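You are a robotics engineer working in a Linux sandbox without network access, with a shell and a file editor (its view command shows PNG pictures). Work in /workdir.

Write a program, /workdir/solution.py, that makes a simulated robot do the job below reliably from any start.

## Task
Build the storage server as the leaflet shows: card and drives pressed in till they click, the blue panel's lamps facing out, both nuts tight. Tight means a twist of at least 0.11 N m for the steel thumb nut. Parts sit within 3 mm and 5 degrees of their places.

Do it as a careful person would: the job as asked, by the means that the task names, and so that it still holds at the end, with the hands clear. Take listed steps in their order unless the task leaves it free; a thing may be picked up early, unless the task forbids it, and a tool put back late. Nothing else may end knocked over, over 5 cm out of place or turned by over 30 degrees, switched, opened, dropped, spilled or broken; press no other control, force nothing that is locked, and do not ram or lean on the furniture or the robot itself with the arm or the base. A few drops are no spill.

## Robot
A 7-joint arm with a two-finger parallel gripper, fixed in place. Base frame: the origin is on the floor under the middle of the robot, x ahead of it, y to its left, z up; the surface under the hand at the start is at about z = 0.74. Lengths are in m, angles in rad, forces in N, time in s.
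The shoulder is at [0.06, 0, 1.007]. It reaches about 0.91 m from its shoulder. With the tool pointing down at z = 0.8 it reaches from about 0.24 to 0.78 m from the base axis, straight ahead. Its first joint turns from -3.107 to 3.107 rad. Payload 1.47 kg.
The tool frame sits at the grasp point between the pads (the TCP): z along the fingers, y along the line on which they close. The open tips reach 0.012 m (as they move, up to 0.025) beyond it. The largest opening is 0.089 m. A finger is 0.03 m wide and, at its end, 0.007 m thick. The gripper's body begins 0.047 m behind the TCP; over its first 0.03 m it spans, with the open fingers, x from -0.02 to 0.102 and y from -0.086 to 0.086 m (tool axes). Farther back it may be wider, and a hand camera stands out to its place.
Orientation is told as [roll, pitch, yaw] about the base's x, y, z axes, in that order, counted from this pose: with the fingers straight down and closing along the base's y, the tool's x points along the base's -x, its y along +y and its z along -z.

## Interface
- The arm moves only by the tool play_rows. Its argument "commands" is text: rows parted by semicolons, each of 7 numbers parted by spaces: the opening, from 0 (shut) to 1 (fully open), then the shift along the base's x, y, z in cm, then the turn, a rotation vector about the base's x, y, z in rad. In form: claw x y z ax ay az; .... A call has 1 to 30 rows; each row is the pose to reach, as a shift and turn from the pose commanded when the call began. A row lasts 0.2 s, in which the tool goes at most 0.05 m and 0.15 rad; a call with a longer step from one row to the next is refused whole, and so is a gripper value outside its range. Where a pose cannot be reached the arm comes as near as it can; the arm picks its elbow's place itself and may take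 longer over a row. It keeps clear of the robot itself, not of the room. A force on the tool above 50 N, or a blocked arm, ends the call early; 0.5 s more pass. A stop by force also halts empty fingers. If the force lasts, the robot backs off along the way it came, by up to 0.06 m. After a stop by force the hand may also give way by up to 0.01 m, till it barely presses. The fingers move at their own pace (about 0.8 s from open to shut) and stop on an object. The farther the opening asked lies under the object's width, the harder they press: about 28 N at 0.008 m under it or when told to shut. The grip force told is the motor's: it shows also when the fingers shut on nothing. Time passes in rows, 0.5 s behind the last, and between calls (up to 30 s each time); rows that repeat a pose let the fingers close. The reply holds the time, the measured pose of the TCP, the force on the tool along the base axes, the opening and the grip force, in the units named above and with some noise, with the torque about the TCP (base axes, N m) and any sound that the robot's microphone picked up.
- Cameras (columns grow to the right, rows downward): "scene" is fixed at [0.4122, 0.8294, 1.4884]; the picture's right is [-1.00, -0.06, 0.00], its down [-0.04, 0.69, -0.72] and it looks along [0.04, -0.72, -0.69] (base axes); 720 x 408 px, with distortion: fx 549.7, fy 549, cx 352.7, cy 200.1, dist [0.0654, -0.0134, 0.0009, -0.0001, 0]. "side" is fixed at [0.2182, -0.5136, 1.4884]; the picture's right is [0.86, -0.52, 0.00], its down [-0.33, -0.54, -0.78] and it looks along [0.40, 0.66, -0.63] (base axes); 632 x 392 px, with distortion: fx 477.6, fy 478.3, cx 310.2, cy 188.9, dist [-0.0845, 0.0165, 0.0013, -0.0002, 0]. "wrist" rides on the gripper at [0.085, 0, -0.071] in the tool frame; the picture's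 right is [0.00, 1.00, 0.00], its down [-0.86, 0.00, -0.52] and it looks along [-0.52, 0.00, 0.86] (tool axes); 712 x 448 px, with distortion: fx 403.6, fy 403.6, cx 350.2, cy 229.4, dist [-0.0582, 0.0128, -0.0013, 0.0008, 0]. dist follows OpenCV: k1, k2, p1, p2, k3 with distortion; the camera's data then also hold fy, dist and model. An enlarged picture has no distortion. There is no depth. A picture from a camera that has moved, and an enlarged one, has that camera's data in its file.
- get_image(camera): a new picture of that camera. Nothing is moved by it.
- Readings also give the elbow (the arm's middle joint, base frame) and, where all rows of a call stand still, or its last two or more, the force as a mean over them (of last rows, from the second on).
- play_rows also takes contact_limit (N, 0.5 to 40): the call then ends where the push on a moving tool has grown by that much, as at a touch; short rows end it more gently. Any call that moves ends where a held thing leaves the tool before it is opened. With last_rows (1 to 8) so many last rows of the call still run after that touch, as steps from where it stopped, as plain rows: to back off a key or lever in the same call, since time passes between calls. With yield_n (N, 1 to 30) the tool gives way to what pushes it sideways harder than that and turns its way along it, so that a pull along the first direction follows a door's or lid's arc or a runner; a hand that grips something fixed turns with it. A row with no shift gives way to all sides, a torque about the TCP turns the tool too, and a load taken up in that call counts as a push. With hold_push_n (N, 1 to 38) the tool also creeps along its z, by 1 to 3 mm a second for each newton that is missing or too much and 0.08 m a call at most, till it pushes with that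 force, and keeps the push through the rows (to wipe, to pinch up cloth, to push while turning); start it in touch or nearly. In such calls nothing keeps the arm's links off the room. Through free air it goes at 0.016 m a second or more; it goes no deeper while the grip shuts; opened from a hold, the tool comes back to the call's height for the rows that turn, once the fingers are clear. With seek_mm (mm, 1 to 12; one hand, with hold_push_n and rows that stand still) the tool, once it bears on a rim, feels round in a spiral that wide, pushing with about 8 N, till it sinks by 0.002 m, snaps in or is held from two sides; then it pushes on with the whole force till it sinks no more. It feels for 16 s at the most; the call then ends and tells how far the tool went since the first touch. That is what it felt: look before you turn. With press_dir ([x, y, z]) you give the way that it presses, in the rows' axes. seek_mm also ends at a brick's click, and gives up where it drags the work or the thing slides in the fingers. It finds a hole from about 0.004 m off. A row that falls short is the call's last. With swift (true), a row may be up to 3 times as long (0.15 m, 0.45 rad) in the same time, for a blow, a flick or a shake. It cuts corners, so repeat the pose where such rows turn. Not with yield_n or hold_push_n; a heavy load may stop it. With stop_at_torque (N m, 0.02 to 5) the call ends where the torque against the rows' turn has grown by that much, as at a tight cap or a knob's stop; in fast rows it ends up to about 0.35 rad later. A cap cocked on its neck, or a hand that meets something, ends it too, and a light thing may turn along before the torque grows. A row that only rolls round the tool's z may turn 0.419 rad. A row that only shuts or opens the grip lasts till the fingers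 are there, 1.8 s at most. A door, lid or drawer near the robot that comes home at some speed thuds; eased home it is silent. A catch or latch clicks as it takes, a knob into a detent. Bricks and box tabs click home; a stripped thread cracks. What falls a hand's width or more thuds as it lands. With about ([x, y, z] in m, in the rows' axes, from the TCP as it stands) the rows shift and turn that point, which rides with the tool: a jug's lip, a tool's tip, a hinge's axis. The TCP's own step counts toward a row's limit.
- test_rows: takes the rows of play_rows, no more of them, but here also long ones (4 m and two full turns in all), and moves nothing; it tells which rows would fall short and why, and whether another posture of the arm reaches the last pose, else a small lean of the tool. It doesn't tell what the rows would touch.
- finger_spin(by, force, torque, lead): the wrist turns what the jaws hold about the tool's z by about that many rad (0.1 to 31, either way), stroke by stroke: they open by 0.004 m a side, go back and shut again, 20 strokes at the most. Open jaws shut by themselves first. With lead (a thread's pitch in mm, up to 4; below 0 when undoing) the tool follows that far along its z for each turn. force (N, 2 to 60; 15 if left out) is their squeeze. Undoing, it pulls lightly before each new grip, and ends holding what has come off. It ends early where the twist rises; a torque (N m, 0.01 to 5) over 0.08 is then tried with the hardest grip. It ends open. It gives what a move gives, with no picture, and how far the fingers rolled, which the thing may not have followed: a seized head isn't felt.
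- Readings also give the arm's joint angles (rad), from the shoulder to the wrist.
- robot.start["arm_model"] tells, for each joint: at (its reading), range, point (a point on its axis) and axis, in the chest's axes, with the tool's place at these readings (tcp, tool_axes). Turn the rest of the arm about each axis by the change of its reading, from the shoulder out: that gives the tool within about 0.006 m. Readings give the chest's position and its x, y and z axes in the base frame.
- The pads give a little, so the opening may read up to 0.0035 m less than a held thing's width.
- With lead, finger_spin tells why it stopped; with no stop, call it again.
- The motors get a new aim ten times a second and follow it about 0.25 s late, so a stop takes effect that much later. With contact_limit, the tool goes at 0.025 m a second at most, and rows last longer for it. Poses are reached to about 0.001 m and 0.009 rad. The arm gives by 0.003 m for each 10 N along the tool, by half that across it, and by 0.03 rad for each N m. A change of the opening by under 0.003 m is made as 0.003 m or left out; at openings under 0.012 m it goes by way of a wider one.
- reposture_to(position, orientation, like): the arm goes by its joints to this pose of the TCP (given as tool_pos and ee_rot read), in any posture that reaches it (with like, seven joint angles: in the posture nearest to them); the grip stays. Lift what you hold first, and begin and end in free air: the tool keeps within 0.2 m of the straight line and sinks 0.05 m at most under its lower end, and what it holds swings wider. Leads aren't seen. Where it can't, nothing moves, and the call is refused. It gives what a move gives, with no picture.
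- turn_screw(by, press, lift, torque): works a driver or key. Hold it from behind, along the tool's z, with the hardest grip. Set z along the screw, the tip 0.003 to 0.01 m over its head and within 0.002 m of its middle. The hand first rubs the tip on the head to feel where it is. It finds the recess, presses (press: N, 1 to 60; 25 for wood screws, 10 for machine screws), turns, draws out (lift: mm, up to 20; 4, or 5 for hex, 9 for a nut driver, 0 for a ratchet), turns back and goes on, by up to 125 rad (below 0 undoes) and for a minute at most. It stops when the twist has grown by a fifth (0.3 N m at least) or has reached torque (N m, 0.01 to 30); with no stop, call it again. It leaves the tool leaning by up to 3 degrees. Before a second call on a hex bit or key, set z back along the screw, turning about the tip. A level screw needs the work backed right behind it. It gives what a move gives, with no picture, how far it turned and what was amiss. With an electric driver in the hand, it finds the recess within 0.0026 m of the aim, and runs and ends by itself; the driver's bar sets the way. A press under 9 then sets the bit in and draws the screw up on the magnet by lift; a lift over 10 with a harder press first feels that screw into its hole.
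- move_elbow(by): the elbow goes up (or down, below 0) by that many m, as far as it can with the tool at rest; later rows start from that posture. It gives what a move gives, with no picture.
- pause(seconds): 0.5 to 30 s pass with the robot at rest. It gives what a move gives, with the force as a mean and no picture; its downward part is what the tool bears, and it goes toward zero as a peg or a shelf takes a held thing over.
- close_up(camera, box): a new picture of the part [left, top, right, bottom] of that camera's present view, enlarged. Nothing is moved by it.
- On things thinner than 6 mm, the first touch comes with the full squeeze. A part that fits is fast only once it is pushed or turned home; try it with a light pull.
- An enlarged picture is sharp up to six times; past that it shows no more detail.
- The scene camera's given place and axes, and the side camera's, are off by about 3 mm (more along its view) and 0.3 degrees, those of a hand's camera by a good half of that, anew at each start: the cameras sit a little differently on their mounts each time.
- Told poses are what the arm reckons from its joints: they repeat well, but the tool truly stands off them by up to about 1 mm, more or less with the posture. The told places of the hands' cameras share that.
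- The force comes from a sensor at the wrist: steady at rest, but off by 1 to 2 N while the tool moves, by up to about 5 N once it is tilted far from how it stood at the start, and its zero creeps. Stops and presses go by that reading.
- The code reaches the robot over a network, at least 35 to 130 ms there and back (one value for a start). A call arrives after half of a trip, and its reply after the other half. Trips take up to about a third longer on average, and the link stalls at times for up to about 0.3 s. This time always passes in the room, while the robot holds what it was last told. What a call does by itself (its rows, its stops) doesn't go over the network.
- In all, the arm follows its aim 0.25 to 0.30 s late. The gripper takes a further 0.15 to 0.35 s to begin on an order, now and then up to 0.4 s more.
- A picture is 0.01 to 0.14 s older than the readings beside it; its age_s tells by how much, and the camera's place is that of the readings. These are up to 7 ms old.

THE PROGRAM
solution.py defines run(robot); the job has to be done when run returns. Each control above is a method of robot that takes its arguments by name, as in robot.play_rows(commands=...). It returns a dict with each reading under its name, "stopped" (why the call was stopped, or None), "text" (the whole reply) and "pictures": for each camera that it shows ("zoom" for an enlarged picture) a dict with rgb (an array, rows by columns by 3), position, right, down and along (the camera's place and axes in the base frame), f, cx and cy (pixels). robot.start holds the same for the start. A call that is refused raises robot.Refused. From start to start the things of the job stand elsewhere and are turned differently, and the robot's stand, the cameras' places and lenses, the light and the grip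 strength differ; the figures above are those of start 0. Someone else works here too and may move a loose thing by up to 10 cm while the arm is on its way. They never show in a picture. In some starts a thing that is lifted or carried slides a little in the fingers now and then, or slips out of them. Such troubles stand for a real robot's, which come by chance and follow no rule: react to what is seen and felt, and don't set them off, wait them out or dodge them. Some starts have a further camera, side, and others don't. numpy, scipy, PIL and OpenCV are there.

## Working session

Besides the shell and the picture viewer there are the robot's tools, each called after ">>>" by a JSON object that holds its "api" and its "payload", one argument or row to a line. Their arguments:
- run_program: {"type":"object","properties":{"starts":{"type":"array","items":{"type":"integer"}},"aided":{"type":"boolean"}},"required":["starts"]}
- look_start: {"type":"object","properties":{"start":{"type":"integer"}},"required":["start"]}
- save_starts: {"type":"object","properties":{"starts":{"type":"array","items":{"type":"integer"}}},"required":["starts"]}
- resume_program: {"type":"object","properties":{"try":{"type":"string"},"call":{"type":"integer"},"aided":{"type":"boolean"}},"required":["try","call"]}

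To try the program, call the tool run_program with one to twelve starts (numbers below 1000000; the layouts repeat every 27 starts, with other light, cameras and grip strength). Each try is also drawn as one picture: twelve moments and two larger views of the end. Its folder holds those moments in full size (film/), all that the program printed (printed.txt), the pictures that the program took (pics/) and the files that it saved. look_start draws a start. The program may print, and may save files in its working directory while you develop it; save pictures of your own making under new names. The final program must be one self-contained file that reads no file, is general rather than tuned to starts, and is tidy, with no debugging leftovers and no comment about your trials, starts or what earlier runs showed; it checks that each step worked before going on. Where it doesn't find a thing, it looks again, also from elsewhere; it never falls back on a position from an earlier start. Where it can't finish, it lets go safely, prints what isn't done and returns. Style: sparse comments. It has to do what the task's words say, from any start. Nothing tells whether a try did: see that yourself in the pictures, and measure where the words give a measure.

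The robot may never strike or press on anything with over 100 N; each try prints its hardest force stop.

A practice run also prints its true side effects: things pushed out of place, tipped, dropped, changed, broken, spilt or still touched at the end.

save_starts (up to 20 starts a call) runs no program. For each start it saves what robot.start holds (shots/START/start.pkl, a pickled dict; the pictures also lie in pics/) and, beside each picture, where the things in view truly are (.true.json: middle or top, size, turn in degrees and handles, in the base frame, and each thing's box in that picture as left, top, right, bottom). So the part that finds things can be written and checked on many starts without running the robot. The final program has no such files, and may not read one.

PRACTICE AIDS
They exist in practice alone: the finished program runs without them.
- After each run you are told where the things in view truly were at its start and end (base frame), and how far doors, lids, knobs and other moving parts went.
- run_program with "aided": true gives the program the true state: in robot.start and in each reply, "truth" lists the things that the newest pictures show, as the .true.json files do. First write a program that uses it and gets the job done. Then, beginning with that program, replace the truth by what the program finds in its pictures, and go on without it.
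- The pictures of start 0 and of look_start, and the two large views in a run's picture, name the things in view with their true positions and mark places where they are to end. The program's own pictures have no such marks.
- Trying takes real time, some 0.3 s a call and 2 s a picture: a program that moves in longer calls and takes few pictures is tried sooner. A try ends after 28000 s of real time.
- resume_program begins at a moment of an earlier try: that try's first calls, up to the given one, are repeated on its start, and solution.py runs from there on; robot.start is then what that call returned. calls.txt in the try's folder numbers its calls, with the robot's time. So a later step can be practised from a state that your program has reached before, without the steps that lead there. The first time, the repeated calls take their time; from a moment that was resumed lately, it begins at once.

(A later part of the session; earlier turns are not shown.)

```bash
cd /workdir/s; cat f_plan.py f2_regrasp.py
```

```text
# ---------------------------------------------------------------- planning

class Slot(NamedTuple):
    """A part's place in the frame. It enters its guides at the height mouth, and the fingertips stay above lowest."""
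    kind: str
    x: float
    y: float
    yaw: float
    seat: float
    mouth: float
    lowest: float = 0.0

    def at(self, z):
        return pose(self.x, self.y, z, self.yaw)

    @property
    def release(self):
        """The height at which the part is let go."""
        return max(self.seat, self.lowest - SHAPES[self.kind].size[2] + GRIPS[self.kind][1])


SLOTS = [Slot('fan', 0, 47.1, 0, FLOOR, 42.4),
         Slot('screen', 0, 66.1, 0, FLOOR, 57.5, lowest=94),
         Slot('card', 0, -60.1, 0, 14.3, 23),
         *[Slot('drive', x, -6, np.pi / 2, 15.8, 52.4) for x in BAYS],
         Slot('comb', 0, -6, 0, 106.5, 115.8, lowest=117.3),
         Slot('front panel', 0, -78, 0, FLOOR, POST_TOP),
         Slot('vented panel', 0, 78, 0, FLOOR, POST_TOP, lowest=110),
         *[Slot('side panel', x, 0, np.pi / 2, FLOOR, POST_TOP, lowest=123) for x in (-60, 60)],
         Slot('lid', 0, 0, np.pi / 2, POST_TOP, STUD_TOP),
         *[Slot('nut', x, y, 0, POST_TOP + 2.7, STUD_TOP) for x, y in STUDS]]

# width between the fingers, and how far below the top the fingertips go
GRIPS = {'fan': (15, 32), 'screen': (3, 31), 'card': (1.6, 15), 'drive': (9.5, 32), 'comb': (22, 10.5),
         'front panel': (3, 32), 'vented panel': (3, 31), 'side panel': (3, 28), 'lid': (13.6, 22.5), 'nut': (18, 12)}
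EITHER_WAY = ('comb', 'side panel', 'lid')
LOOSE = ('comb', 'lid', 'nut')
HOVER = 15


def upright(kind, depth=None):
    """The tool's two poses, in the part's own axes, for a grip from straight above."""
    width, usual = GRIPS[kind]
    return [pose(0, 0, SHAPES[kind].size[2] - (depth or usual) + fingertip(width), yaw) @ DOWN for yaw in (0, np.pi)]


def slanted(yaw, tilt):
    """A grip on a nut with the tool tilted about the line on which the fingers close."""
    x = 11 * np.clip(tilt / rad(45), -1, 1)
    beyond = (5 - (15 - abs(x)) * np.sin(abs(tilt))) / np.cos(tilt)
    return pose(0, 0, 7, yaw) @ DOWN @ turn([0, -tilt, 0]) @ pose(-x, 0, beyond - fingertip(18))


def backed(T, distance):
    return T @ pose(z=-distance)


def separations(T, boxes, things):
    """For each thing nearby: the axes that may part its boxes from those at T, with their distances and extents."""
    reach = norm(np.abs(boxes).max((0, 1)))
    for t in things:
        Q, other = inv(T) @ t.T, t.shape.boxes
        if norm(Q[:3, 3]) < reach + norm(t.shape.size):
            axes = np.r_[np.eye(3), Q[:3, :3].T, np.cross(np.eye(3)[:, None], Q[:3, :3].T).reshape(9, 3)]
            axes = unit(axes[norm(axes, axis=1) > 0.05]).T
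            apart = (apply(Q, other.mean(1)) @ axes)[:, None] - boxes.mean(1) @ axes
            extent = (np.ptp(other, axis=1) @ np.abs(Q[:3, :3].T @ axes))[:, None] + np.ptp(boxes, axis=1) @ np.abs(axes)
            yield axes, apart, extent / 2


def clearance(T, boxes, things):
    """The gap between boxes at T and the things; below 0 they overlap."""
    return min([50.0] + [(np.abs(apart) - extent).max(2).min() for _, apart, extent in separations(T, boxes, things)])


def leeway(T, boxes, things):
    """How far boxes that come along the z of T can go past it without touching the things."""
    room = 50.0
    for axes, apart, extent in separations(T, boxes, things):
        ends = np.array([apart - extent - 0.6, apart + extent + 0.6]) / np.where(np.abs(axes[2]) < 1e-6, 1e-6, axes[2])
        enter, leave = ends.min(0).max(2), ends.max(0).min(2)
        room = enter[enter < leave].min(initial=room)
    return room


def awkwardness(T, opening, things, way=25):
    """How ill the pose suits the arm: out of reach, at the last joint's stop, or close to things."""
    reach = min(slack(T), slack(backed(T, way)), slack(raised(T, way)))
    hand = hand_boxes(opening)
    gap = clearance(T, hand, things)
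    if T[2, 2] > -0.99 and gap > 0:
        for Q in [backed(T, 21)] + [raised(backed(T, 42), z) for z in range(0, 130, 25)]:
            gap = min(gap, clearance(Q, hand, things) - 2)
    return (100 * max(0, 4 - reach) + max(0, 15 - reach) + 300 * max(0, 0.2 - spin_room(T)) + 4 * max(0, 1.2 - spin_room(T))
            + 30 * max(0, 4 - gap) + max(0, 12 - gap))


def likeness(T, tried):
    """How many of the tried poses of the tool are turned much like T."""
    return sum(np.exp(-(norm(rotvec(T @ inv(Q))) / 0.6) ** 2) for Q in tried)


def nut_grips(nut, things, tilts=(0, 15, 30, 40, 48)):
    """Grips on the nut with their costs, the best first; slanted ones only where needed."""
    options = []
    for tilt in rad(tilts):
        for yaw, side in itertools.product(rad(np.arange(0, 360, 15)), (1, -1) if tilt else (1,)):
            grip = slanted(yaw, side * tilt)
            options.append((awkwardness(nut.T @ grip, 32, things) + (tilt > 0) * 14 + 5 * tilt, grip))
        options.sort(key=lambda option: option[0])
        if options[0][0] < 20:
            break
    return options


def usual_grips(thing, things):
    """Grips on a thing that stands as it should, with their costs, the best first."""
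    if thing.kind == 'nut':
        return nut_grips(thing, things)
    options = [(awkwardness(thing.T @ grip, GRIPS[thing.kind][0] + 14, things), grip) for grip in upright(thing.kind)]
    return sorted(options, key=lambda option: option[0])


class Floorplan:
    """Which spots of the bench are bare, and which are taken by things that aren't part of the job."""
    CELL = 2.5

    def __init__(self, views, things, centre, bench):
        self.xy = grid(centre, 560, self.CELL)
        votes = looks = 0
        for view in views:
            mask = view.clear.copy()
            for t in things:
                for box in t.shape.boxes:
                    view.blank(mask, t.T, box, 8)
            colour, seen = from_above(view, self.xy, bench, mask)
            votes, looks = votes + bare(colour) * seen, looks + seen
        self.foreign = cv2.morphologyEx((2 * votes < looks).astype(np.uint8), cv2.MORPH_OPEN, np.ones((3, 3))) > 0
        self.unseen = looks == 0
        for t in things:
            self.unseen &= ~self.cover(t, 30)
        # foreign things are taken to rise steeply from their outlines
        self.relief = bench + np.minimum(4 * cv2.distanceTransform(self.foreign.astype(np.uint8), cv2.DIST_L2, 3), 300)

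    def cells(self, points):
        return tuple(np.clip((points[..., :2] - self.xy[0, 0]) / self.CELL, 0, len(self.xy) - 1).astype(int).T[::-1])

    def was_free(self, points):
        """Whether the points lie over the bench, and not over foreign things."""
        return ~(self.foreign | self.unseen)[self.cells(points)]

    def intrusion(self, T, opening):
        """How deep the hand and the wrist at T may be in foreign things."""
        points = apply(T, np.concatenate([corners(box) for box in hand_boxes(opening, -120)] + [circle(0, 0, z, 50) for z in (-180, -250)]))
        return max(0, (self.relief[self.cells(points)] - points[:, 2]).max())

    def cover(self, thing, margin, shift=(0, 0, 0)):
        """The spots under the thing and, with a shift, all that it slides over."""
        outline = apply(thing.T, corners(np.array([-thing.shape.size, thing.shape.size]), margin))
        cells = (np.r_[outline, outline + shift][:, :2] - self.xy[0, 0]) / self.CELL
        mask = np.zeros(self.foreign.shape, np.uint8)
        return cv2.fillConvexPoly(mask, cv2.convexHull(np.round(cells).astype(np.int32)), 1) > 0

    def shift(self, holder, tips, fixed, loose, keep_off=False):
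        """The cheapest slide after which the fingertips reach all tips upright, and the loose things in its way."""
        def reaches(shift):
            return all(slack(pose(*(p + shift + 25 * UP)) @ DOWN) > 9 for p in apply(holder.T, tips))

        if reaches(0):
            return np.zeros(3), []
        taken, here = self.foreign | keep_off, self.cover(holder, 4)
        for t in fixed:
            taken = taken | self.cover(t, 4)
        options = []
        for angle in bearing(holder.T[:3, 3]) + rad(np.arange(100, 261, 5)):
            way = np.array([np.cos(angle), np.sin(angle), 0])
            length = next((s for s in range(6, 180, 3) if reaches(s * way)), None)
            if length:
                swept = self.cover(holder, 4, length * way) & ~here
                blockers = [t for t in loose if (swept & self.cover(t, 5)).any()]
                cost = length + 40 * len(blockers) + 15 * (swept & taken).sum() + 40 * (length > 45)
                options.append((cost, length * way, blockers))
        if not options:
            raise Trouble('the %s is out of reach' % holder.kind)
        DEBUG('shift', holder.kind, [(round(o[0]), o[1].round(), len(o[2])) for o in sorted(options, key=lambda option: option[0])[:1]])
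        return min(options, key=lambda option: option[0])[1:]

    def roomiest(self, things):
        """The spot, well within reach, that is farthest from everything."""
        taken = self.foreign | self.unseen
        for t in things:
            taken = taken | self.cover(t, 0)
        room = self.CELL * cv2.distanceTransform(np.pad(~taken, 1).astype(np.uint8), cv2.DIST_L2, 5)[1:-1, 1:-1]
        merit = np.minimum(room, 140) - np.maximum(np.abs(norm(self.xy - SHOULDER[:2], axis=2) - 500) - 80, 0)
        DEBUG('roomiest', room.flat[merit.argmax()].round())
        return self.xy.reshape(-1, 2)[merit.argmax()]

    def spots(self, thing, others, keep_off):
        """Free places for the thing, the nearest first."""
        taken = self.foreign | self.unseen | keep_off
        for t in others:
            taken = taken | self.cover(t, 0 if not t.parts and t.kind != 'frame' else 50 if thing.kind == 'nut' else 20)
        r = norm(self.xy - SHOULDER[:2], axis=2)
        around, found = grid((0, 0), 140, self.CELL), []
        for swing in rad([0] if thing.kind == 'nut' else np.arange(-75, 91, 15)):
            yaw = yaw_of(thing.T) + swing
            outline = (np.abs(around @ pose(yaw=yaw)[:2, :2]) < thing.shape.size[:2] + 16).all(2)
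            crowd = cv2.filter2D(taken.astype(np.float32), -1, outline.astype(np.float32), borderType=cv2.BORDER_REPLICATE)
            for p in self.xy[::4, ::4][((crowd < 0.5) & (r > 330) & (r < 660))[::4, ::4]]:
                found.append((norm(p - thing.T[:2, 3]) + 30 * abs(swing), *p, yaw))
        return [pose(x, y, thing.T[2, 3], yaw) for _, x, y, yaw in sorted(found)]



# ---------------------------------------------------------------- planning how to right a fallen part

class Plan(NamedTuple):
    """A grip of that width on a fallen part, and the pose in which to set it down; with none, it is fit to go in."""
    cost: float
    grip: np.ndarray
    width: float
    goal: np.ndarray = None


PAD = np.dstack([grid((0, -15), 14.5, 1.0), np.zeros((30, 30))]).reshape(-1, 3)[:, [0, 2, 1]]
STEEPEST = -np.cos(rad(65))


def opening_for(width):
    return float(np.clip(width + 8, 12.5, 89))


def is_thin(kind):
    return SHAPES[kind].size[1] < 2


def handles(thing):
    """Blocks by which to hold the thing: each as the pose of its middle, with y between the fingers, and its half sizes."""
    if thing.kind == 'nut':
        level = np.arctan2(thing.T[2, 1], thing.T[2, 0])
        # gripped askew, a lying nut turns square to the fingers
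        return ([(pose(z=9, yaw=level + yaw), np.array([3, 9, 5])) for yaw in rad(np.arange(0, 180, 22.5))]
                + [(pose(z=7, yaw=level) @ turn([rad(a), 0, 0]), np.array([4.4, 7, 4.4] if a == 90 else [2.6, 10, 2.6]))
                   for a in ((30, 60, 90, 120, 150) if abs(thing.T[2, 2]) < 0.9 else ())])
    boxes = [bulk('comb')] if thing.kind == 'comb' else thing.shape.boxes
    found = [(pose(*box.mean(0)) @ Q, np.abs(np.ptp(box, axis=0) @ Q[:3, :3]) / 2)
             for box in boxes for Q in (pose(), pose(yaw=np.pi / 2), turn([np.pi / 2, 0, 0]))]
    return [(H, half) for H, half in found if half[1] < 42.5]


def rests(thing, handle):
    """The ways in which the thing can stand on the origin with the fingers level, and how far each is from upright."""
    for up in (handle[:3, 0], handle[:3, 2], -handle[:3, 0], -handle[:3, 2]):
        if abs(up[1]) > 0.9 if is_thin(thing.kind) else up[2] > 0.9 or thing.kind != 'lid':
            T = pose()
            T[:3, :3] = np.cross(handle[:3, 1], up), handle[:3, 1], up
            points = apply(T, thing.shape.points)
            yield 1 - up[2] + 0.5 * abs(up[1]) * (thing.kind != 'nut'), pose(*-points.mean(0)[:2], -points[:, 2].min()) @ T


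def holds(thing, things):
    """Grips on the thing as it lies that let it be set down again, with what speaks against them, the best first."""
    found, ground = [], [Thing('bench', pose())]
    for handle, half in handles(thing):
        width, ways = 2 * half[1], list(rests(thing, handle))
        hand = np.r_[hand_boxes(opening_for(width) + 2), hand_boxes(width + 1.4)]
        offsets = [x for x in (0, -4, 4, -8, 8, -12, 12, -24, 24, -36, 36) if abs(x) < half[[0, 2]].max() + 10]
        for angle, spin in itertools.product(rad(np.arange(0, 360, 10)), (0, np.pi)):
            tips = turn([0, angle, 0]) @ pose(yaw=spin) @ DOWN
            T, best = thing.T @ handle @ tips, {}
            if T[2, 2] > STEEPEST or abs(T[2, 1]) > 0.7:
                continue
            for x in offsets:
                grip = handle @ tips @ pose(x, 0, -fingertip(width))
                deepest = min(14, leeway(thing.T @ grip, hand, things + [thing]))
                for k, (rank, rest) in enumerate(ways):
                    down = (rest @ grip)[2, 2]
                    if down > STEEPEST:
                        continue
                    clear = leeway(rest @ grip, hand, ground)
                    # a small thing may have to be let go a little above the bench
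                    for depth in {min(deepest, clear - fall / down) for fall in (0, 3, 6, 9)}:
                        pad = apply(tips, PAD + (x, 0, depth))
                        pad = pad[(np.abs(pad) < half).all(1)]
                        if len(pad) > 15:
                            fall = max(0, (clear - depth) * down)
                            lever = norm(apply(thing.T @ handle, pad.mean(0)) - thing.middle)
                            cost = 40 * rank + 1.5 * fall + 150 / len(pad) ** 0.5 + 0.3 * lever + 6 * (2 + T[2, 2] + down)
                            if k not in best or cost < best[k].cost:
                                best[k] = Plan(cost, backed(grip, -depth), width, raised(rest, fall))
            found += best.values()
    return sorted(found, key=lambda plan: plan.cost)


def shelves(thing, rest, racks):
    """Poses for a thin part that lies across two racked ones, with its top end standing out over theirs."""
    flat = pose()
    flat[:3, :3] = UP, np.cross(rest[2, :3], UP), rest[2, :3]
    overhang = GRIPS[thing.kind][1] + 2 - thing.shape.size[2]
    for rack in racks:
        for a, b in zip(rack.parts, rack.parts[1:]):
            if np.allclose(a.shape.size, b.shape.size):
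                length, _, top = a.shape.size
                for yaw in (0, np.pi):
                    yield (blend(a.T, b.T, 0.5) @ pose(yaw=yaw) @ pose(length + overhang, 0, top + SHAPES[thing.kind].size[1])
                           @ flat @ pose(-5 * (thing.kind == 'card')))


def difficulty(T, width, things, floorplan):
    """The awkwardness of a pose in which the fingertips may all but touch what a part lies on."""
    opening = opening_for(width)
    if T[2, 2] > 0.25 or clearance(T, hand_boxes(opening), things) < 0.3:
        return np.inf
    folded = max(0, 260 - norm(backed(T, 300)[:3, 3] - SHOULDER))
    return max(awkwardness(T, opening, []), awkwardness(backed(T, 10), opening, things)) + floorplan.intrusion(T, opening) + folded


def proper_grips(kind, T, things, floorplan):
    """The grips with which the part is put in, while it lies at T."""
    width, usual = GRIPS[kind]
    return [Plan(difficulty(T @ grip, width, things, floorplan) + usual - depth, grip, width)
            for depth in (usual, 20, 12, 8) if depth <= usual for grip in upright(kind, depth)]


def stands_free(thing, things, bench):
    """Whether the thing stands upright on the bare bench."""
    base = apply(thing.T, corners(np.array([-thing.shape.size, thing.shape.size]) * (1, 1, 0)))
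    return thing.T[2, 2] > 0.98 and np.abs(base[:, 2] - bench).max() < 2.5 and clearance(raised(thing.T, -3), thing.shape.boxes, things) > -0.5


def turnovers(thing, things, floorplan, bench):
    """Ways to take a fallen part and set it down nearer to upright, or where it is easier to get at."""
    spot = floorplan.roomiest([t for t in things if not t.holder and t.kind != 'bench'])
    racks, best = [t for t in things if 'rack' in t.kind], np.inf
    for plan in holds(thing, things):
        cost = plan.cost + difficulty(thing.T @ plan.grip, plan.width, things, floorplan)
        if cost > best + 45:
            continue
        if is_thin(thing.kind):
            goals = [(min(p.cost for p in proper_grips(thing.kind, T, things, floorplan)), T) for T in shelves(thing, plan.goal, racks)]
        else:
            goals = [(0, pose(*spot, bench, yaw) @ plan.goal) for yaw in rad(np.arange(0, 360, 30))]
        for later, T in goals:
            total = cost + later + difficulty(T @ plan.grip, plan.width, things, floorplan)
            best = min(best, total)
            yield plan._replace(cost=total, goal=T)
```

```bash
cd /workdir/s; sed -n 1,390p g_build.py
```

```text
# ---------------------------------------------------------------- the job

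SURVEY = [[(400, -22), (620, -32), (620, 0), (620, 32), (400, 22)],
          [(720, 16), (720, -16), (560, -58), (400, 0), (560, 58)],
          [(500, 90), (500, 125), (500, -90), (500, -125)]]
SURE = {'drive rack': 0.34, 'panel rack': 0.38, 'frame': 0.36, 'lid': 0.4, 'comb': 0.45, 'nut': 0.42}
NUDGES = 1.2 * np.array([(1, 0), (-1, 0), (0, 1), (0, -1), (2, 0), (-2, 0), (1, 1), (-1, -1), (1, -1), (-1, 1), (3, 0), (-3, 0)])
NEAR = (20, 20, 0.7, 0.003, 0.003, 0.2)


class Builder:
    def __init__(self, robot):
        self.robot, self.arm = robot, Arm(robot)
        self.bench, self.mount = 740.0, np.zeros(6)
        self.roots, self.origins, self.misses = [], {}, []
        self.held = self.grip = self.span = None
        self.frame = self.floorplan = None
        scene = robot.start['pictures']['scene']
        eye, along = 1000 * np.array(scene['position']), np.array(scene['along'])
        self.heading = bearing(eye + along * (self.bench - eye[2]) / along[2])

    def things(self, but=None):
        return [t for root in self.roots for t in root.family() if t is not but]

    def loose(self):
        return [t for t in self.roots if t.kind in LOOSE]

    def holders(self):
        return [t for t in self.roots if t.kind in ('frame', 'drive rack', 'panel rack')]

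    # moving

    def move(self, T):
        """False if the hand met something on the way."""
        tip, floor = inv(self.grip)[:3, 3] if self.held else (0, 0, 25), self.bench + 175
        if self.held and self.held.fallen:
            tip = apply(inv(self.held.T @ self.grip), self.held.middle)
        if self.held and self.held.fallen or max(T[2, 2], self.arm.aim[2, 2]) > -0.6:
            floor += 60
        arm = self.arm
        arrived = arm.travel(T, floor, tip)
        self.check_hold()
        if not arrived and 'short' in arm.text and self.swing(T):
            arrived = arm.travel(T, floor, tip)
            self.check_hold()
        if not arrived and norm(arm.at[:3, 3] - T[:3, 3]) > 2:
            DEBUG('## move stopped', arm.at[:3, 3].round(), T[:3, 3].round(), T[:3, 2].round(2), arm.force, arm.reply['stopped'], arm.reply['joint angles'])
            arm.line(raised(arm.aim, 6))
            return False
        return True

    def aloft(self, T):
        """T, shifted to where the arm has room to change its posture."""
        wrist, height = backed(T, 247)[:3, 3], self.bench + (330 if self.held else 290)
        return pose(*polar(np.clip(radius(wrist), 400, 540), bearing(wrist), wrist[2] + max(0, height - T[2, 3])) - wrist) @ T

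    def swing(self, T):
        """Changes to the posture with the elbow up, high above T."""
        arm, high = self.arm, self.aloft(self.arm.aim)
        arm.line(raised(arm.aim, np.clip(self.bench + 200 - arm.aim[2, 3], 0, 200)))
        arm.line(high)
        DEBUG('## swing', arm.at[:3, 3].round(), T[:3, 3].round())
        try:
            if arm.at[2, 3] > high[2, 3] - 30:
                arm.unfold(self.aloft(T))
                return True
        except self.robot.Refused:
            DEBUG('## refused', __import__('sys').exc_info()[1])
            pass
        return False

    def straighten(self):
        """With an empty hand: brings the elbow back up if it has wandered off."""
        if abs(self.arm.reply['joint angles'][2]) > 0.5:
            p, spin = self.arm.aim[:3, 3], tilt_and_spin(self.arm.aim)[1]
            self.swing(pose(*p, bearing(p) + np.clip(spin, 0.6, 2 * np.pi - 0.6)) @ DOWN)

    def check_hold(self):
        if self.held and self.arm.width < 0.45 * self.span:
            thing, self.held = self.held, None
            thing.T = self.arm.at @ inv(self.grip)
            raise Astray(thing, 'slipped out of the fingers')

    def touch(self, T, top):
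        """Feels with the shut fingertips, from above T, for a surface expected at the height top; returns its height."""
        arm, tip = self.arm, fingertip(0)
        T = raised(T, top + tip - T[2, 3])
        arm.line(raised(T, max(8, arm.aim[2, 3] - T[2, 3])), contact_limit=8)
        arm.grip(0)
        arm.line(raised(T, -5), step=2.5, contact_limit=3)
        return arm.at[2, 3] - tip

    # looking

    def view(self, zoom=None):
        """The hand camera's picture; with a point for zoom, the part around that, enlarged."""
        if zoom is None:
            picture = self.robot.get_image(camera='wrist')['pictures']['wrist']
        else:
            first = self.robot.start['pictures']['wrist']
            quarter, p = np.array(first['rgb'].shape[1::-1]) // 4, apply(inv(self.arm.at @ CAMERA), zoom)
            middle = np.clip(2 * quarter + first['f'] * p[:2] / p[2], quarter, 3 * quarter).astype(int)
            picture = self.robot.close_up(camera='wrist', box=np.r_[middle - quarter, middle + quarter].tolist())['pictures']['zoom']
        view = View(picture, self.arm.width)
        if self.held:
            self.held.T = self.arm.at @ inv(self.grip)
            for box in self.held.shape.boxes:
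                view.blank(view.clear, self.held.T, box + [(0, 0, -8), (0, 0, 0)], 1.5)
        view.T = view.told @ twist(self.mount)
        return view

    def overhead(self, r, az, height=490, lean=0.0, zoom=None):
        """A view down from that place, leaning outward by lean."""
        if not self.held:
            self.arm.opening = 89
        T = turn((0.543 + lean) * outward(az)) @ pose(yaw=az + np.pi) @ DOWN
        self.move(pose(*polar(r, az, self.bench + height)) @ T @ pose(*-CAMERA[:3, 3]))
        return self.view(zoom)

    def views_of(self, point, offsets, height, zoom=False):
        """Views of the point from places so far beyond it and beside it, and that high above it."""
        for beyond, beside in offsets:
            r = np.clip(radius(point), 470, 630) + beyond
            lean = np.arctan2(radius(point) - r, height) - 0.1
            yield self.overhead(r, bearing(point) + beside / r, point[2] - self.bench + height, lean, point if zoom else None)

    def search(self, thing, views, centre, half):
        others = [t for t in self.things() if t not in thing.family()]
        before = thing.T
        if thing.kind == 'nut':
            found = nut_candidates(views, others, centre, half, self.bench)
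            DEBUG('nuts', [(round(float(m), 2), T[:2, 3].round()) for m, T in found[:3]])
            match, thing.T = found[0] if found else (0, before)
        else:
            match = find_oblong(thing, views, others, centre, half, self.bench)
        if match < SURE[thing.kind]:
            thing.T = before
        return match >= SURE[thing.kind]

    def survey(self):
        missing = [make(kind, pose()) for kind in ('drive rack', 'panel rack', 'lid', 'frame', 'comb', 'nut', 'nut')]
        views, centre = [], polar(520, self.heading, self.bench)
        for number, places in enumerate(SURVEY):
            views += [self.overhead(r, self.heading + rad(az)) for r, az in places]
            for thing in list(missing):
                if self.search(thing, views, centre, 600 + 300 * (number == 2)):
                    missing.remove(thing)
                    self.roots.append(thing)
            if not missing or (number and all(t.kind == 'nut' for t in missing)):
                break
        else:
            raise Trouble('the %s is not to be found' % missing[0].kind)
        self.frame = next(t for t in self.roots if t.kind == 'frame')
        self.floorplan = Floorplan(views, self.things(), self.frame.T[:3, 3] * (0.85, 0.85, 1), self.bench)

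    def find_again(self, thing):
        """Looks for a thing that isn't where it was: first from above its old place, then from all round."""
        print('looking for the', thing.kind)
        p, views = thing.T[:3, 3], []
        r, az = np.clip(radius(p), 380, 720), bearing(p)
        rounds = [([(r - 40, az)], p, 260), ([(r, az - 0.17), (r, az + 0.17)], p, 300)]
        rounds += [([(r, self.heading + rad(az)) for r, az in places], polar(520, self.heading, 0), 600) for places in SURVEY[:2]]
        for places, centre, half in rounds:
            views += [self.overhead(*place) for place in places]
            if self.search(thing, views, centre, half):
                DEBUG('found again', thing.kind, (thing.T[:3, 3] - p).round())
                return
        if thing.kind in LOOSE:
            raise Astray(thing, 'does not stand on the bench')
        raise Trouble('the %s is not to be found' % thing.kind)

    def level(self, thing, point):
        """Stands the thing flat on the bench, with that point of it staying where it was seen."""
        T = pose(z=self.bench, yaw=yaw_of(thing.T))
        thing.T = pose(*(apply(thing.T, point) - apply(T, point))[:2]) @ T

    def sight(self, root, point, view=None):
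        """Measures from where the hand is how the thing stands; False if it isn't there."""
        view, before = view or self.view(), root.T
        small = root.kind in ('nut', 'comb', 'lid')
        match = fit(view, root, self.things(self.held), 8, 0 if root.kind == 'nut' else 0.06, ON_BENCH if small else NEAR)
        DEBUG('  sight', root.kind, round(match, 2), (root.T[:3, 3] - before[:3, 3]).round(1), (1e3 * rotvec(inv(before) @ root.T)).round())
        if match < 0.22:
            root.T = before
            return False
        self.level(root, point)
        return True

    def calibrate(self):
        """Finds the hand camera's true place and the bench's true height."""
        arm, frame = self.arm, self.frame
        for _ in range(3):
            p = apply(frame.T, (0, 0, 220))
            T = leaned(pose(*p, bearing(p) + np.pi) @ DOWN, p, 12)
            self.move(T)
            if self.sight(frame, (0, 0, 60)):
                break
            self.find_again(frame)
        views = []
        for spin in (-2.1, 0, 2.1):
            try:
                arm.unfold(T @ pose(yaw=spin))
            except self.robot.Refused:
                self.move(T @ pose(yaw=spin))
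            views.append(self.view())
        self.mount = calibrate(views, frame, self.things(), self.mount)
        post = min((apply(frame.T, (x, -y, POST_TOP)) for x, y in STUDS), key=radius)
        T = pose(*post, bearing(post) + np.pi) @ DOWN
        arm.opening = 12
        self.move(raised(T, 45))
        rise = self.touch(T, post[2]) - post[2]
        arm.line(raised(arm.aim, 20))
        DEBUG('bench rise', rise)
        self.bench += rise
        for root in self.roots:
            self.level(root, (0, 0, 0))
        self.mount = calibrate(views, frame, self.things(), self.mount)
        self.level(frame, (0, 0, 60))
        self.origins = {holder: holder.T[:3, 3] for holder in self.holders()}

    # gripping

    def take_hold(self, thing, options, width=None, depth=None):
        """Shuts the fingers on the thing, with the best of the grips that options gives for where it turns out to be."""
        arm, root = self.arm, thing.holder or thing
        width, depth = width or GRIPS[thing.kind][0], depth or GRIPS[thing.kind][1]
        blocked = []

        def cost(option):
            T = thing.T @ option[1]
            return option[0] + 40 * likeness(T, blocked) + (T[2, 2] > -0.99) * self.floorplan.intrusion(T, width + 14)

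        for _ in range(8):
            self.straighten()
            grip = min(options(), key=cost)[1]
            T = thing.T @ grip
            arm.opening = min(89, width + 14)
            above = backed(T, depth + 30) @ (pose(25, 0, -70) if thing.kind == 'lid' and not thing.holder else pose())
            arrived = self.move(leaned(above, above[:3, 3]))
            if not self.sight(root, apply(inv(root.T) @ T, (0, 0, 20))):
                self.find_again(root)
                continue
            if not arrived:
                blocked.append(T)
            if not arrived or norm((thing.T @ grip - T)[:3, 3]) > 6:
                continue
            T = thing.T @ grip
            arm.line(backed(T, depth + 3))
            if self.close_on(thing, grip, width, depth + 5):
                return
            blocked.append(T)
            if root.kind in LOOSE and len(blocked) > 2:
                raise Astray(root, 'cannot be gripped as usual')
        raise Trouble('the %s cannot be gripped' % thing.kind)

    def close_on(self, thing, grip, width, way):
        """Goes in to the grip and shuts the fingers; if they don't hold that width, backs off by way again."""
        arm, T, opening = self.arm, thing.T @ grip, self.arm.opening
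        if arm.line(backed(T, 2), step=5, contact_limit=6):
            arm.settle(T)
            # fingers that miss a wide thing would reach farther as they shut
            arm.grip(width - 10 if width > 30 else 0)
            DEBUG(' grip', thing.kind, round(arm.width, 1), arm.reply['grasp_force'], (inv(T) @ arm.at)[:3, 3].round(1), (1e3 * rotvec(inv(T) @ arm.at)).round(), arm.force, 'slack', round(slack(T)), np.round(arm.reply['joint angles'], 2)[[2, 6]])
            if min(max(width - 3.6, 0.45 * width), 12 if thing.kind == 'nut' else width) < arm.width < width + 2.5:
                error, arm.opening = inv(T) @ arm.at, 0
                self.grip, self.span = grip @ twist([error[0, 3], 0, error[2, 3], 0, rotvec(error)[1], 0]), width
                self.misses = []
                return True
            self.misses.append(thing.middle)
            arm.grip(opening)
        print('missed the', thing.kind)
        arm.line(backed(arm.aim, way))
        return False

    def rated(self, thing, grips, opening):
        return [(awkwardness(thing.T @ grip, opening, self.things(thing)), grip) for grip in grips]

    def pick(self, thing, options):
        self.take_hold(thing, options)
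        if thing.holder:
            thing.attach(None, thing.T)
        else:
            self.roots.remove(thing)
        self.held = thing
        self.arm.line(raised(self.arm.aim, 22), step=8)
        self.check_hold()

    def let_go(self):
        arm, kind, self.held = self.arm, self.held.kind, None
        arm.grip(np.clip(self.span + (4 if kind == 'drive' else 5.5), 12.5, 89))
        arm.line(backed(arm.aim, GRIPS[kind][1] + 4), step=12)

    def park(self, thing, keep_off):
        """Sets a loose thing down on a free spot, where it is easy to take from above."""
        others, opening = self.things(thing), GRIPS[thing.kind][0] + 14
        spots = self.floorplan.spots(thing, [t for t in self.roots if t is not thing], keep_off)
        if not spots:
            raise Trouble('there is no room for the %s' % thing.kind)
        self.pick(thing, lambda: usual_grips(thing, others))
        options = []
        for rank, spot in enumerate(spots[:400:5]):
            for yaw in rad(np.arange(0, 360, 45 if thing.kind == 'nut' else 180)):
                T = spot @ pose(yaw=yaw)
                options.append((awkwardness(T @ self.grip, opening, others) + rank / 10, T))
            if min(cost for cost, _ in options) < 4 + rank / 10:
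                break
        spot = min(options, key=lambda option: option[0])[1]
        DEBUG('park', thing.kind, spot[:2, 3].round())
        self.set_down(spot)
        self.roots.append(thing)

    # fallen parts

    def locate(self, thing):
        """Finds out how a fallen part lies: near where it was last known to be, or else farther off."""
        last, best, wanted = thing.middle, (0.0, None, None), 0.38 if thing.kind == 'nut' else 0.41
        for beyond, beside in ((0, 0), (0, 200), (0, -200), (-170, 0), (170, 0), (0, 0), (0, 450), (0, -450)):
            r = np.clip(radius(last) + beyond, 350, 850)
            centre = polar(r, bearing(last) + beside / r, self.bench)
            views = list(self.views_of(centre, ((0, 0), (70, 110), (70, -110), (-110, -90), (-110, 90)), 400))
            found = fallen_poses(views, thing, self.things(), centre, self.bench, self.floorplan)
            DEBUG('fallen', thing.kind, centre.round(), [(round(m, 2), T[:3, 3].round()) for m, T in found[:3]])
            for match, T in found[:3 if thing.kind == 'nut' else 1]:
                if match > 0.33 and best[0] < wanted:
                    best = max(best, (*self.confirm(thing, T), views), key=lambda entry: entry[0])
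            if best[0] > wanted:
                thing.T = best[1]
                return self.recheck(thing, best[2])
            wanted -= 0.015
        raise Trouble('the %s is not to be found' % thing.kind)

    def confirm(self, thing, T):
        """Looks closely at a part that may lie at T; returns how sure that is, and its exact pose."""
        p = apply(T @ inv(thing.T), thing.middle)
        views = list(self.views_of(p, ((80, 0), (-50, 110), (-50, -110)), 300, zoom=True))
        guesses = list(ways_round(thing.kind, T))
        if thing.kind == 'nut':
            guesses = [T] + nut_poses(foot(p, self.things(), self.bench)) + nut_poses(np.r_[p[:2], self.bench])
        match, T = refined(views, thing, self.things(), guesses)
        p = apply(T @ inv(thing.T), thing.middle)
        DEBUG('confirm', round(match, 2), T[2, :3].round(2), p.round(1))
        return match - 0.03 * sum(norm(p - q) < 10 for q in self.misses), T

    def recheck(self, fallen, views):
        """Notes which things the fallen part has pushed aside."""
        for root in self.roots:
            if fallen.kind != 'nut' and norm(root.T[:2, 3] - fallen.T[:2, 3]) < norm(root.shape.size[:2]) + 130:
                before, others, view = root.T, self.things() + [fallen], best_view(views, root)
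                unmoved = fit(view, root, others, 0)
                if fit(view, root, others, 12, 0 if root.kind == 'nut' else 0.15) < max(0.3, unmoved + 0.08):
                    root.T = before
                DEBUG('  recheck', root.kind, (root.T - before)[:2, 3].round(1))

    def recover(self, thing):
        """Rights a part that went astray: a loose one ends standing on the bench, any other in the hand."""
        if thing in self.roots:
            self.roots.remove(thing)
        thing.fallen, tried = True, []
        for number in range(12):
            self.straighten()
            self.locate(thing)
            plan = self.plan_for(thing, tried, 40 + 10 * number)
            if plan is None:
                thing.fallen = False
                self.level(thing, (0, 0, 0))
                return self.roots.append(thing)
            DEBUG('plan', round(plan.cost), plan.width, 'tool', (thing.T @ plan.grip)[:3, 2].round(2), None if plan.goal is None else (plan.goal[2].round(1), (plan.goal @ plan.grip)[:3, 2:].T.round(2).tolist()))
            try:
                if not self.take_up(thing, plan):
                    tried.append(thing.T @ plan.grip)
                elif plan.goal is None:
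                    return
                else:
                    self.set_down(plan.goal)
                    tried = []
            except Astray as trouble:
                print(trouble)
        raise Trouble('the %s cannot be righted' % thing.kind)

    def plan_for(self, thing, tried, good_enough):
        """The next thing to do with a fallen part; None if it stands ready on the bench."""
        def cost(plan):
            return plan.cost + 40 * likeness(thing.T @ plan.grip, tried)

        things, plans = self.things() + [Thing('bench', pose(z=self.bench))], []
        stands = thing.kind in LOOSE and stands_free(thing, self.things(), self.bench)
        if stands and usual_grips(thing, self.things())[0][0] < good_enough + 20:
            return None
        if thing.kind not in LOOSE:
```

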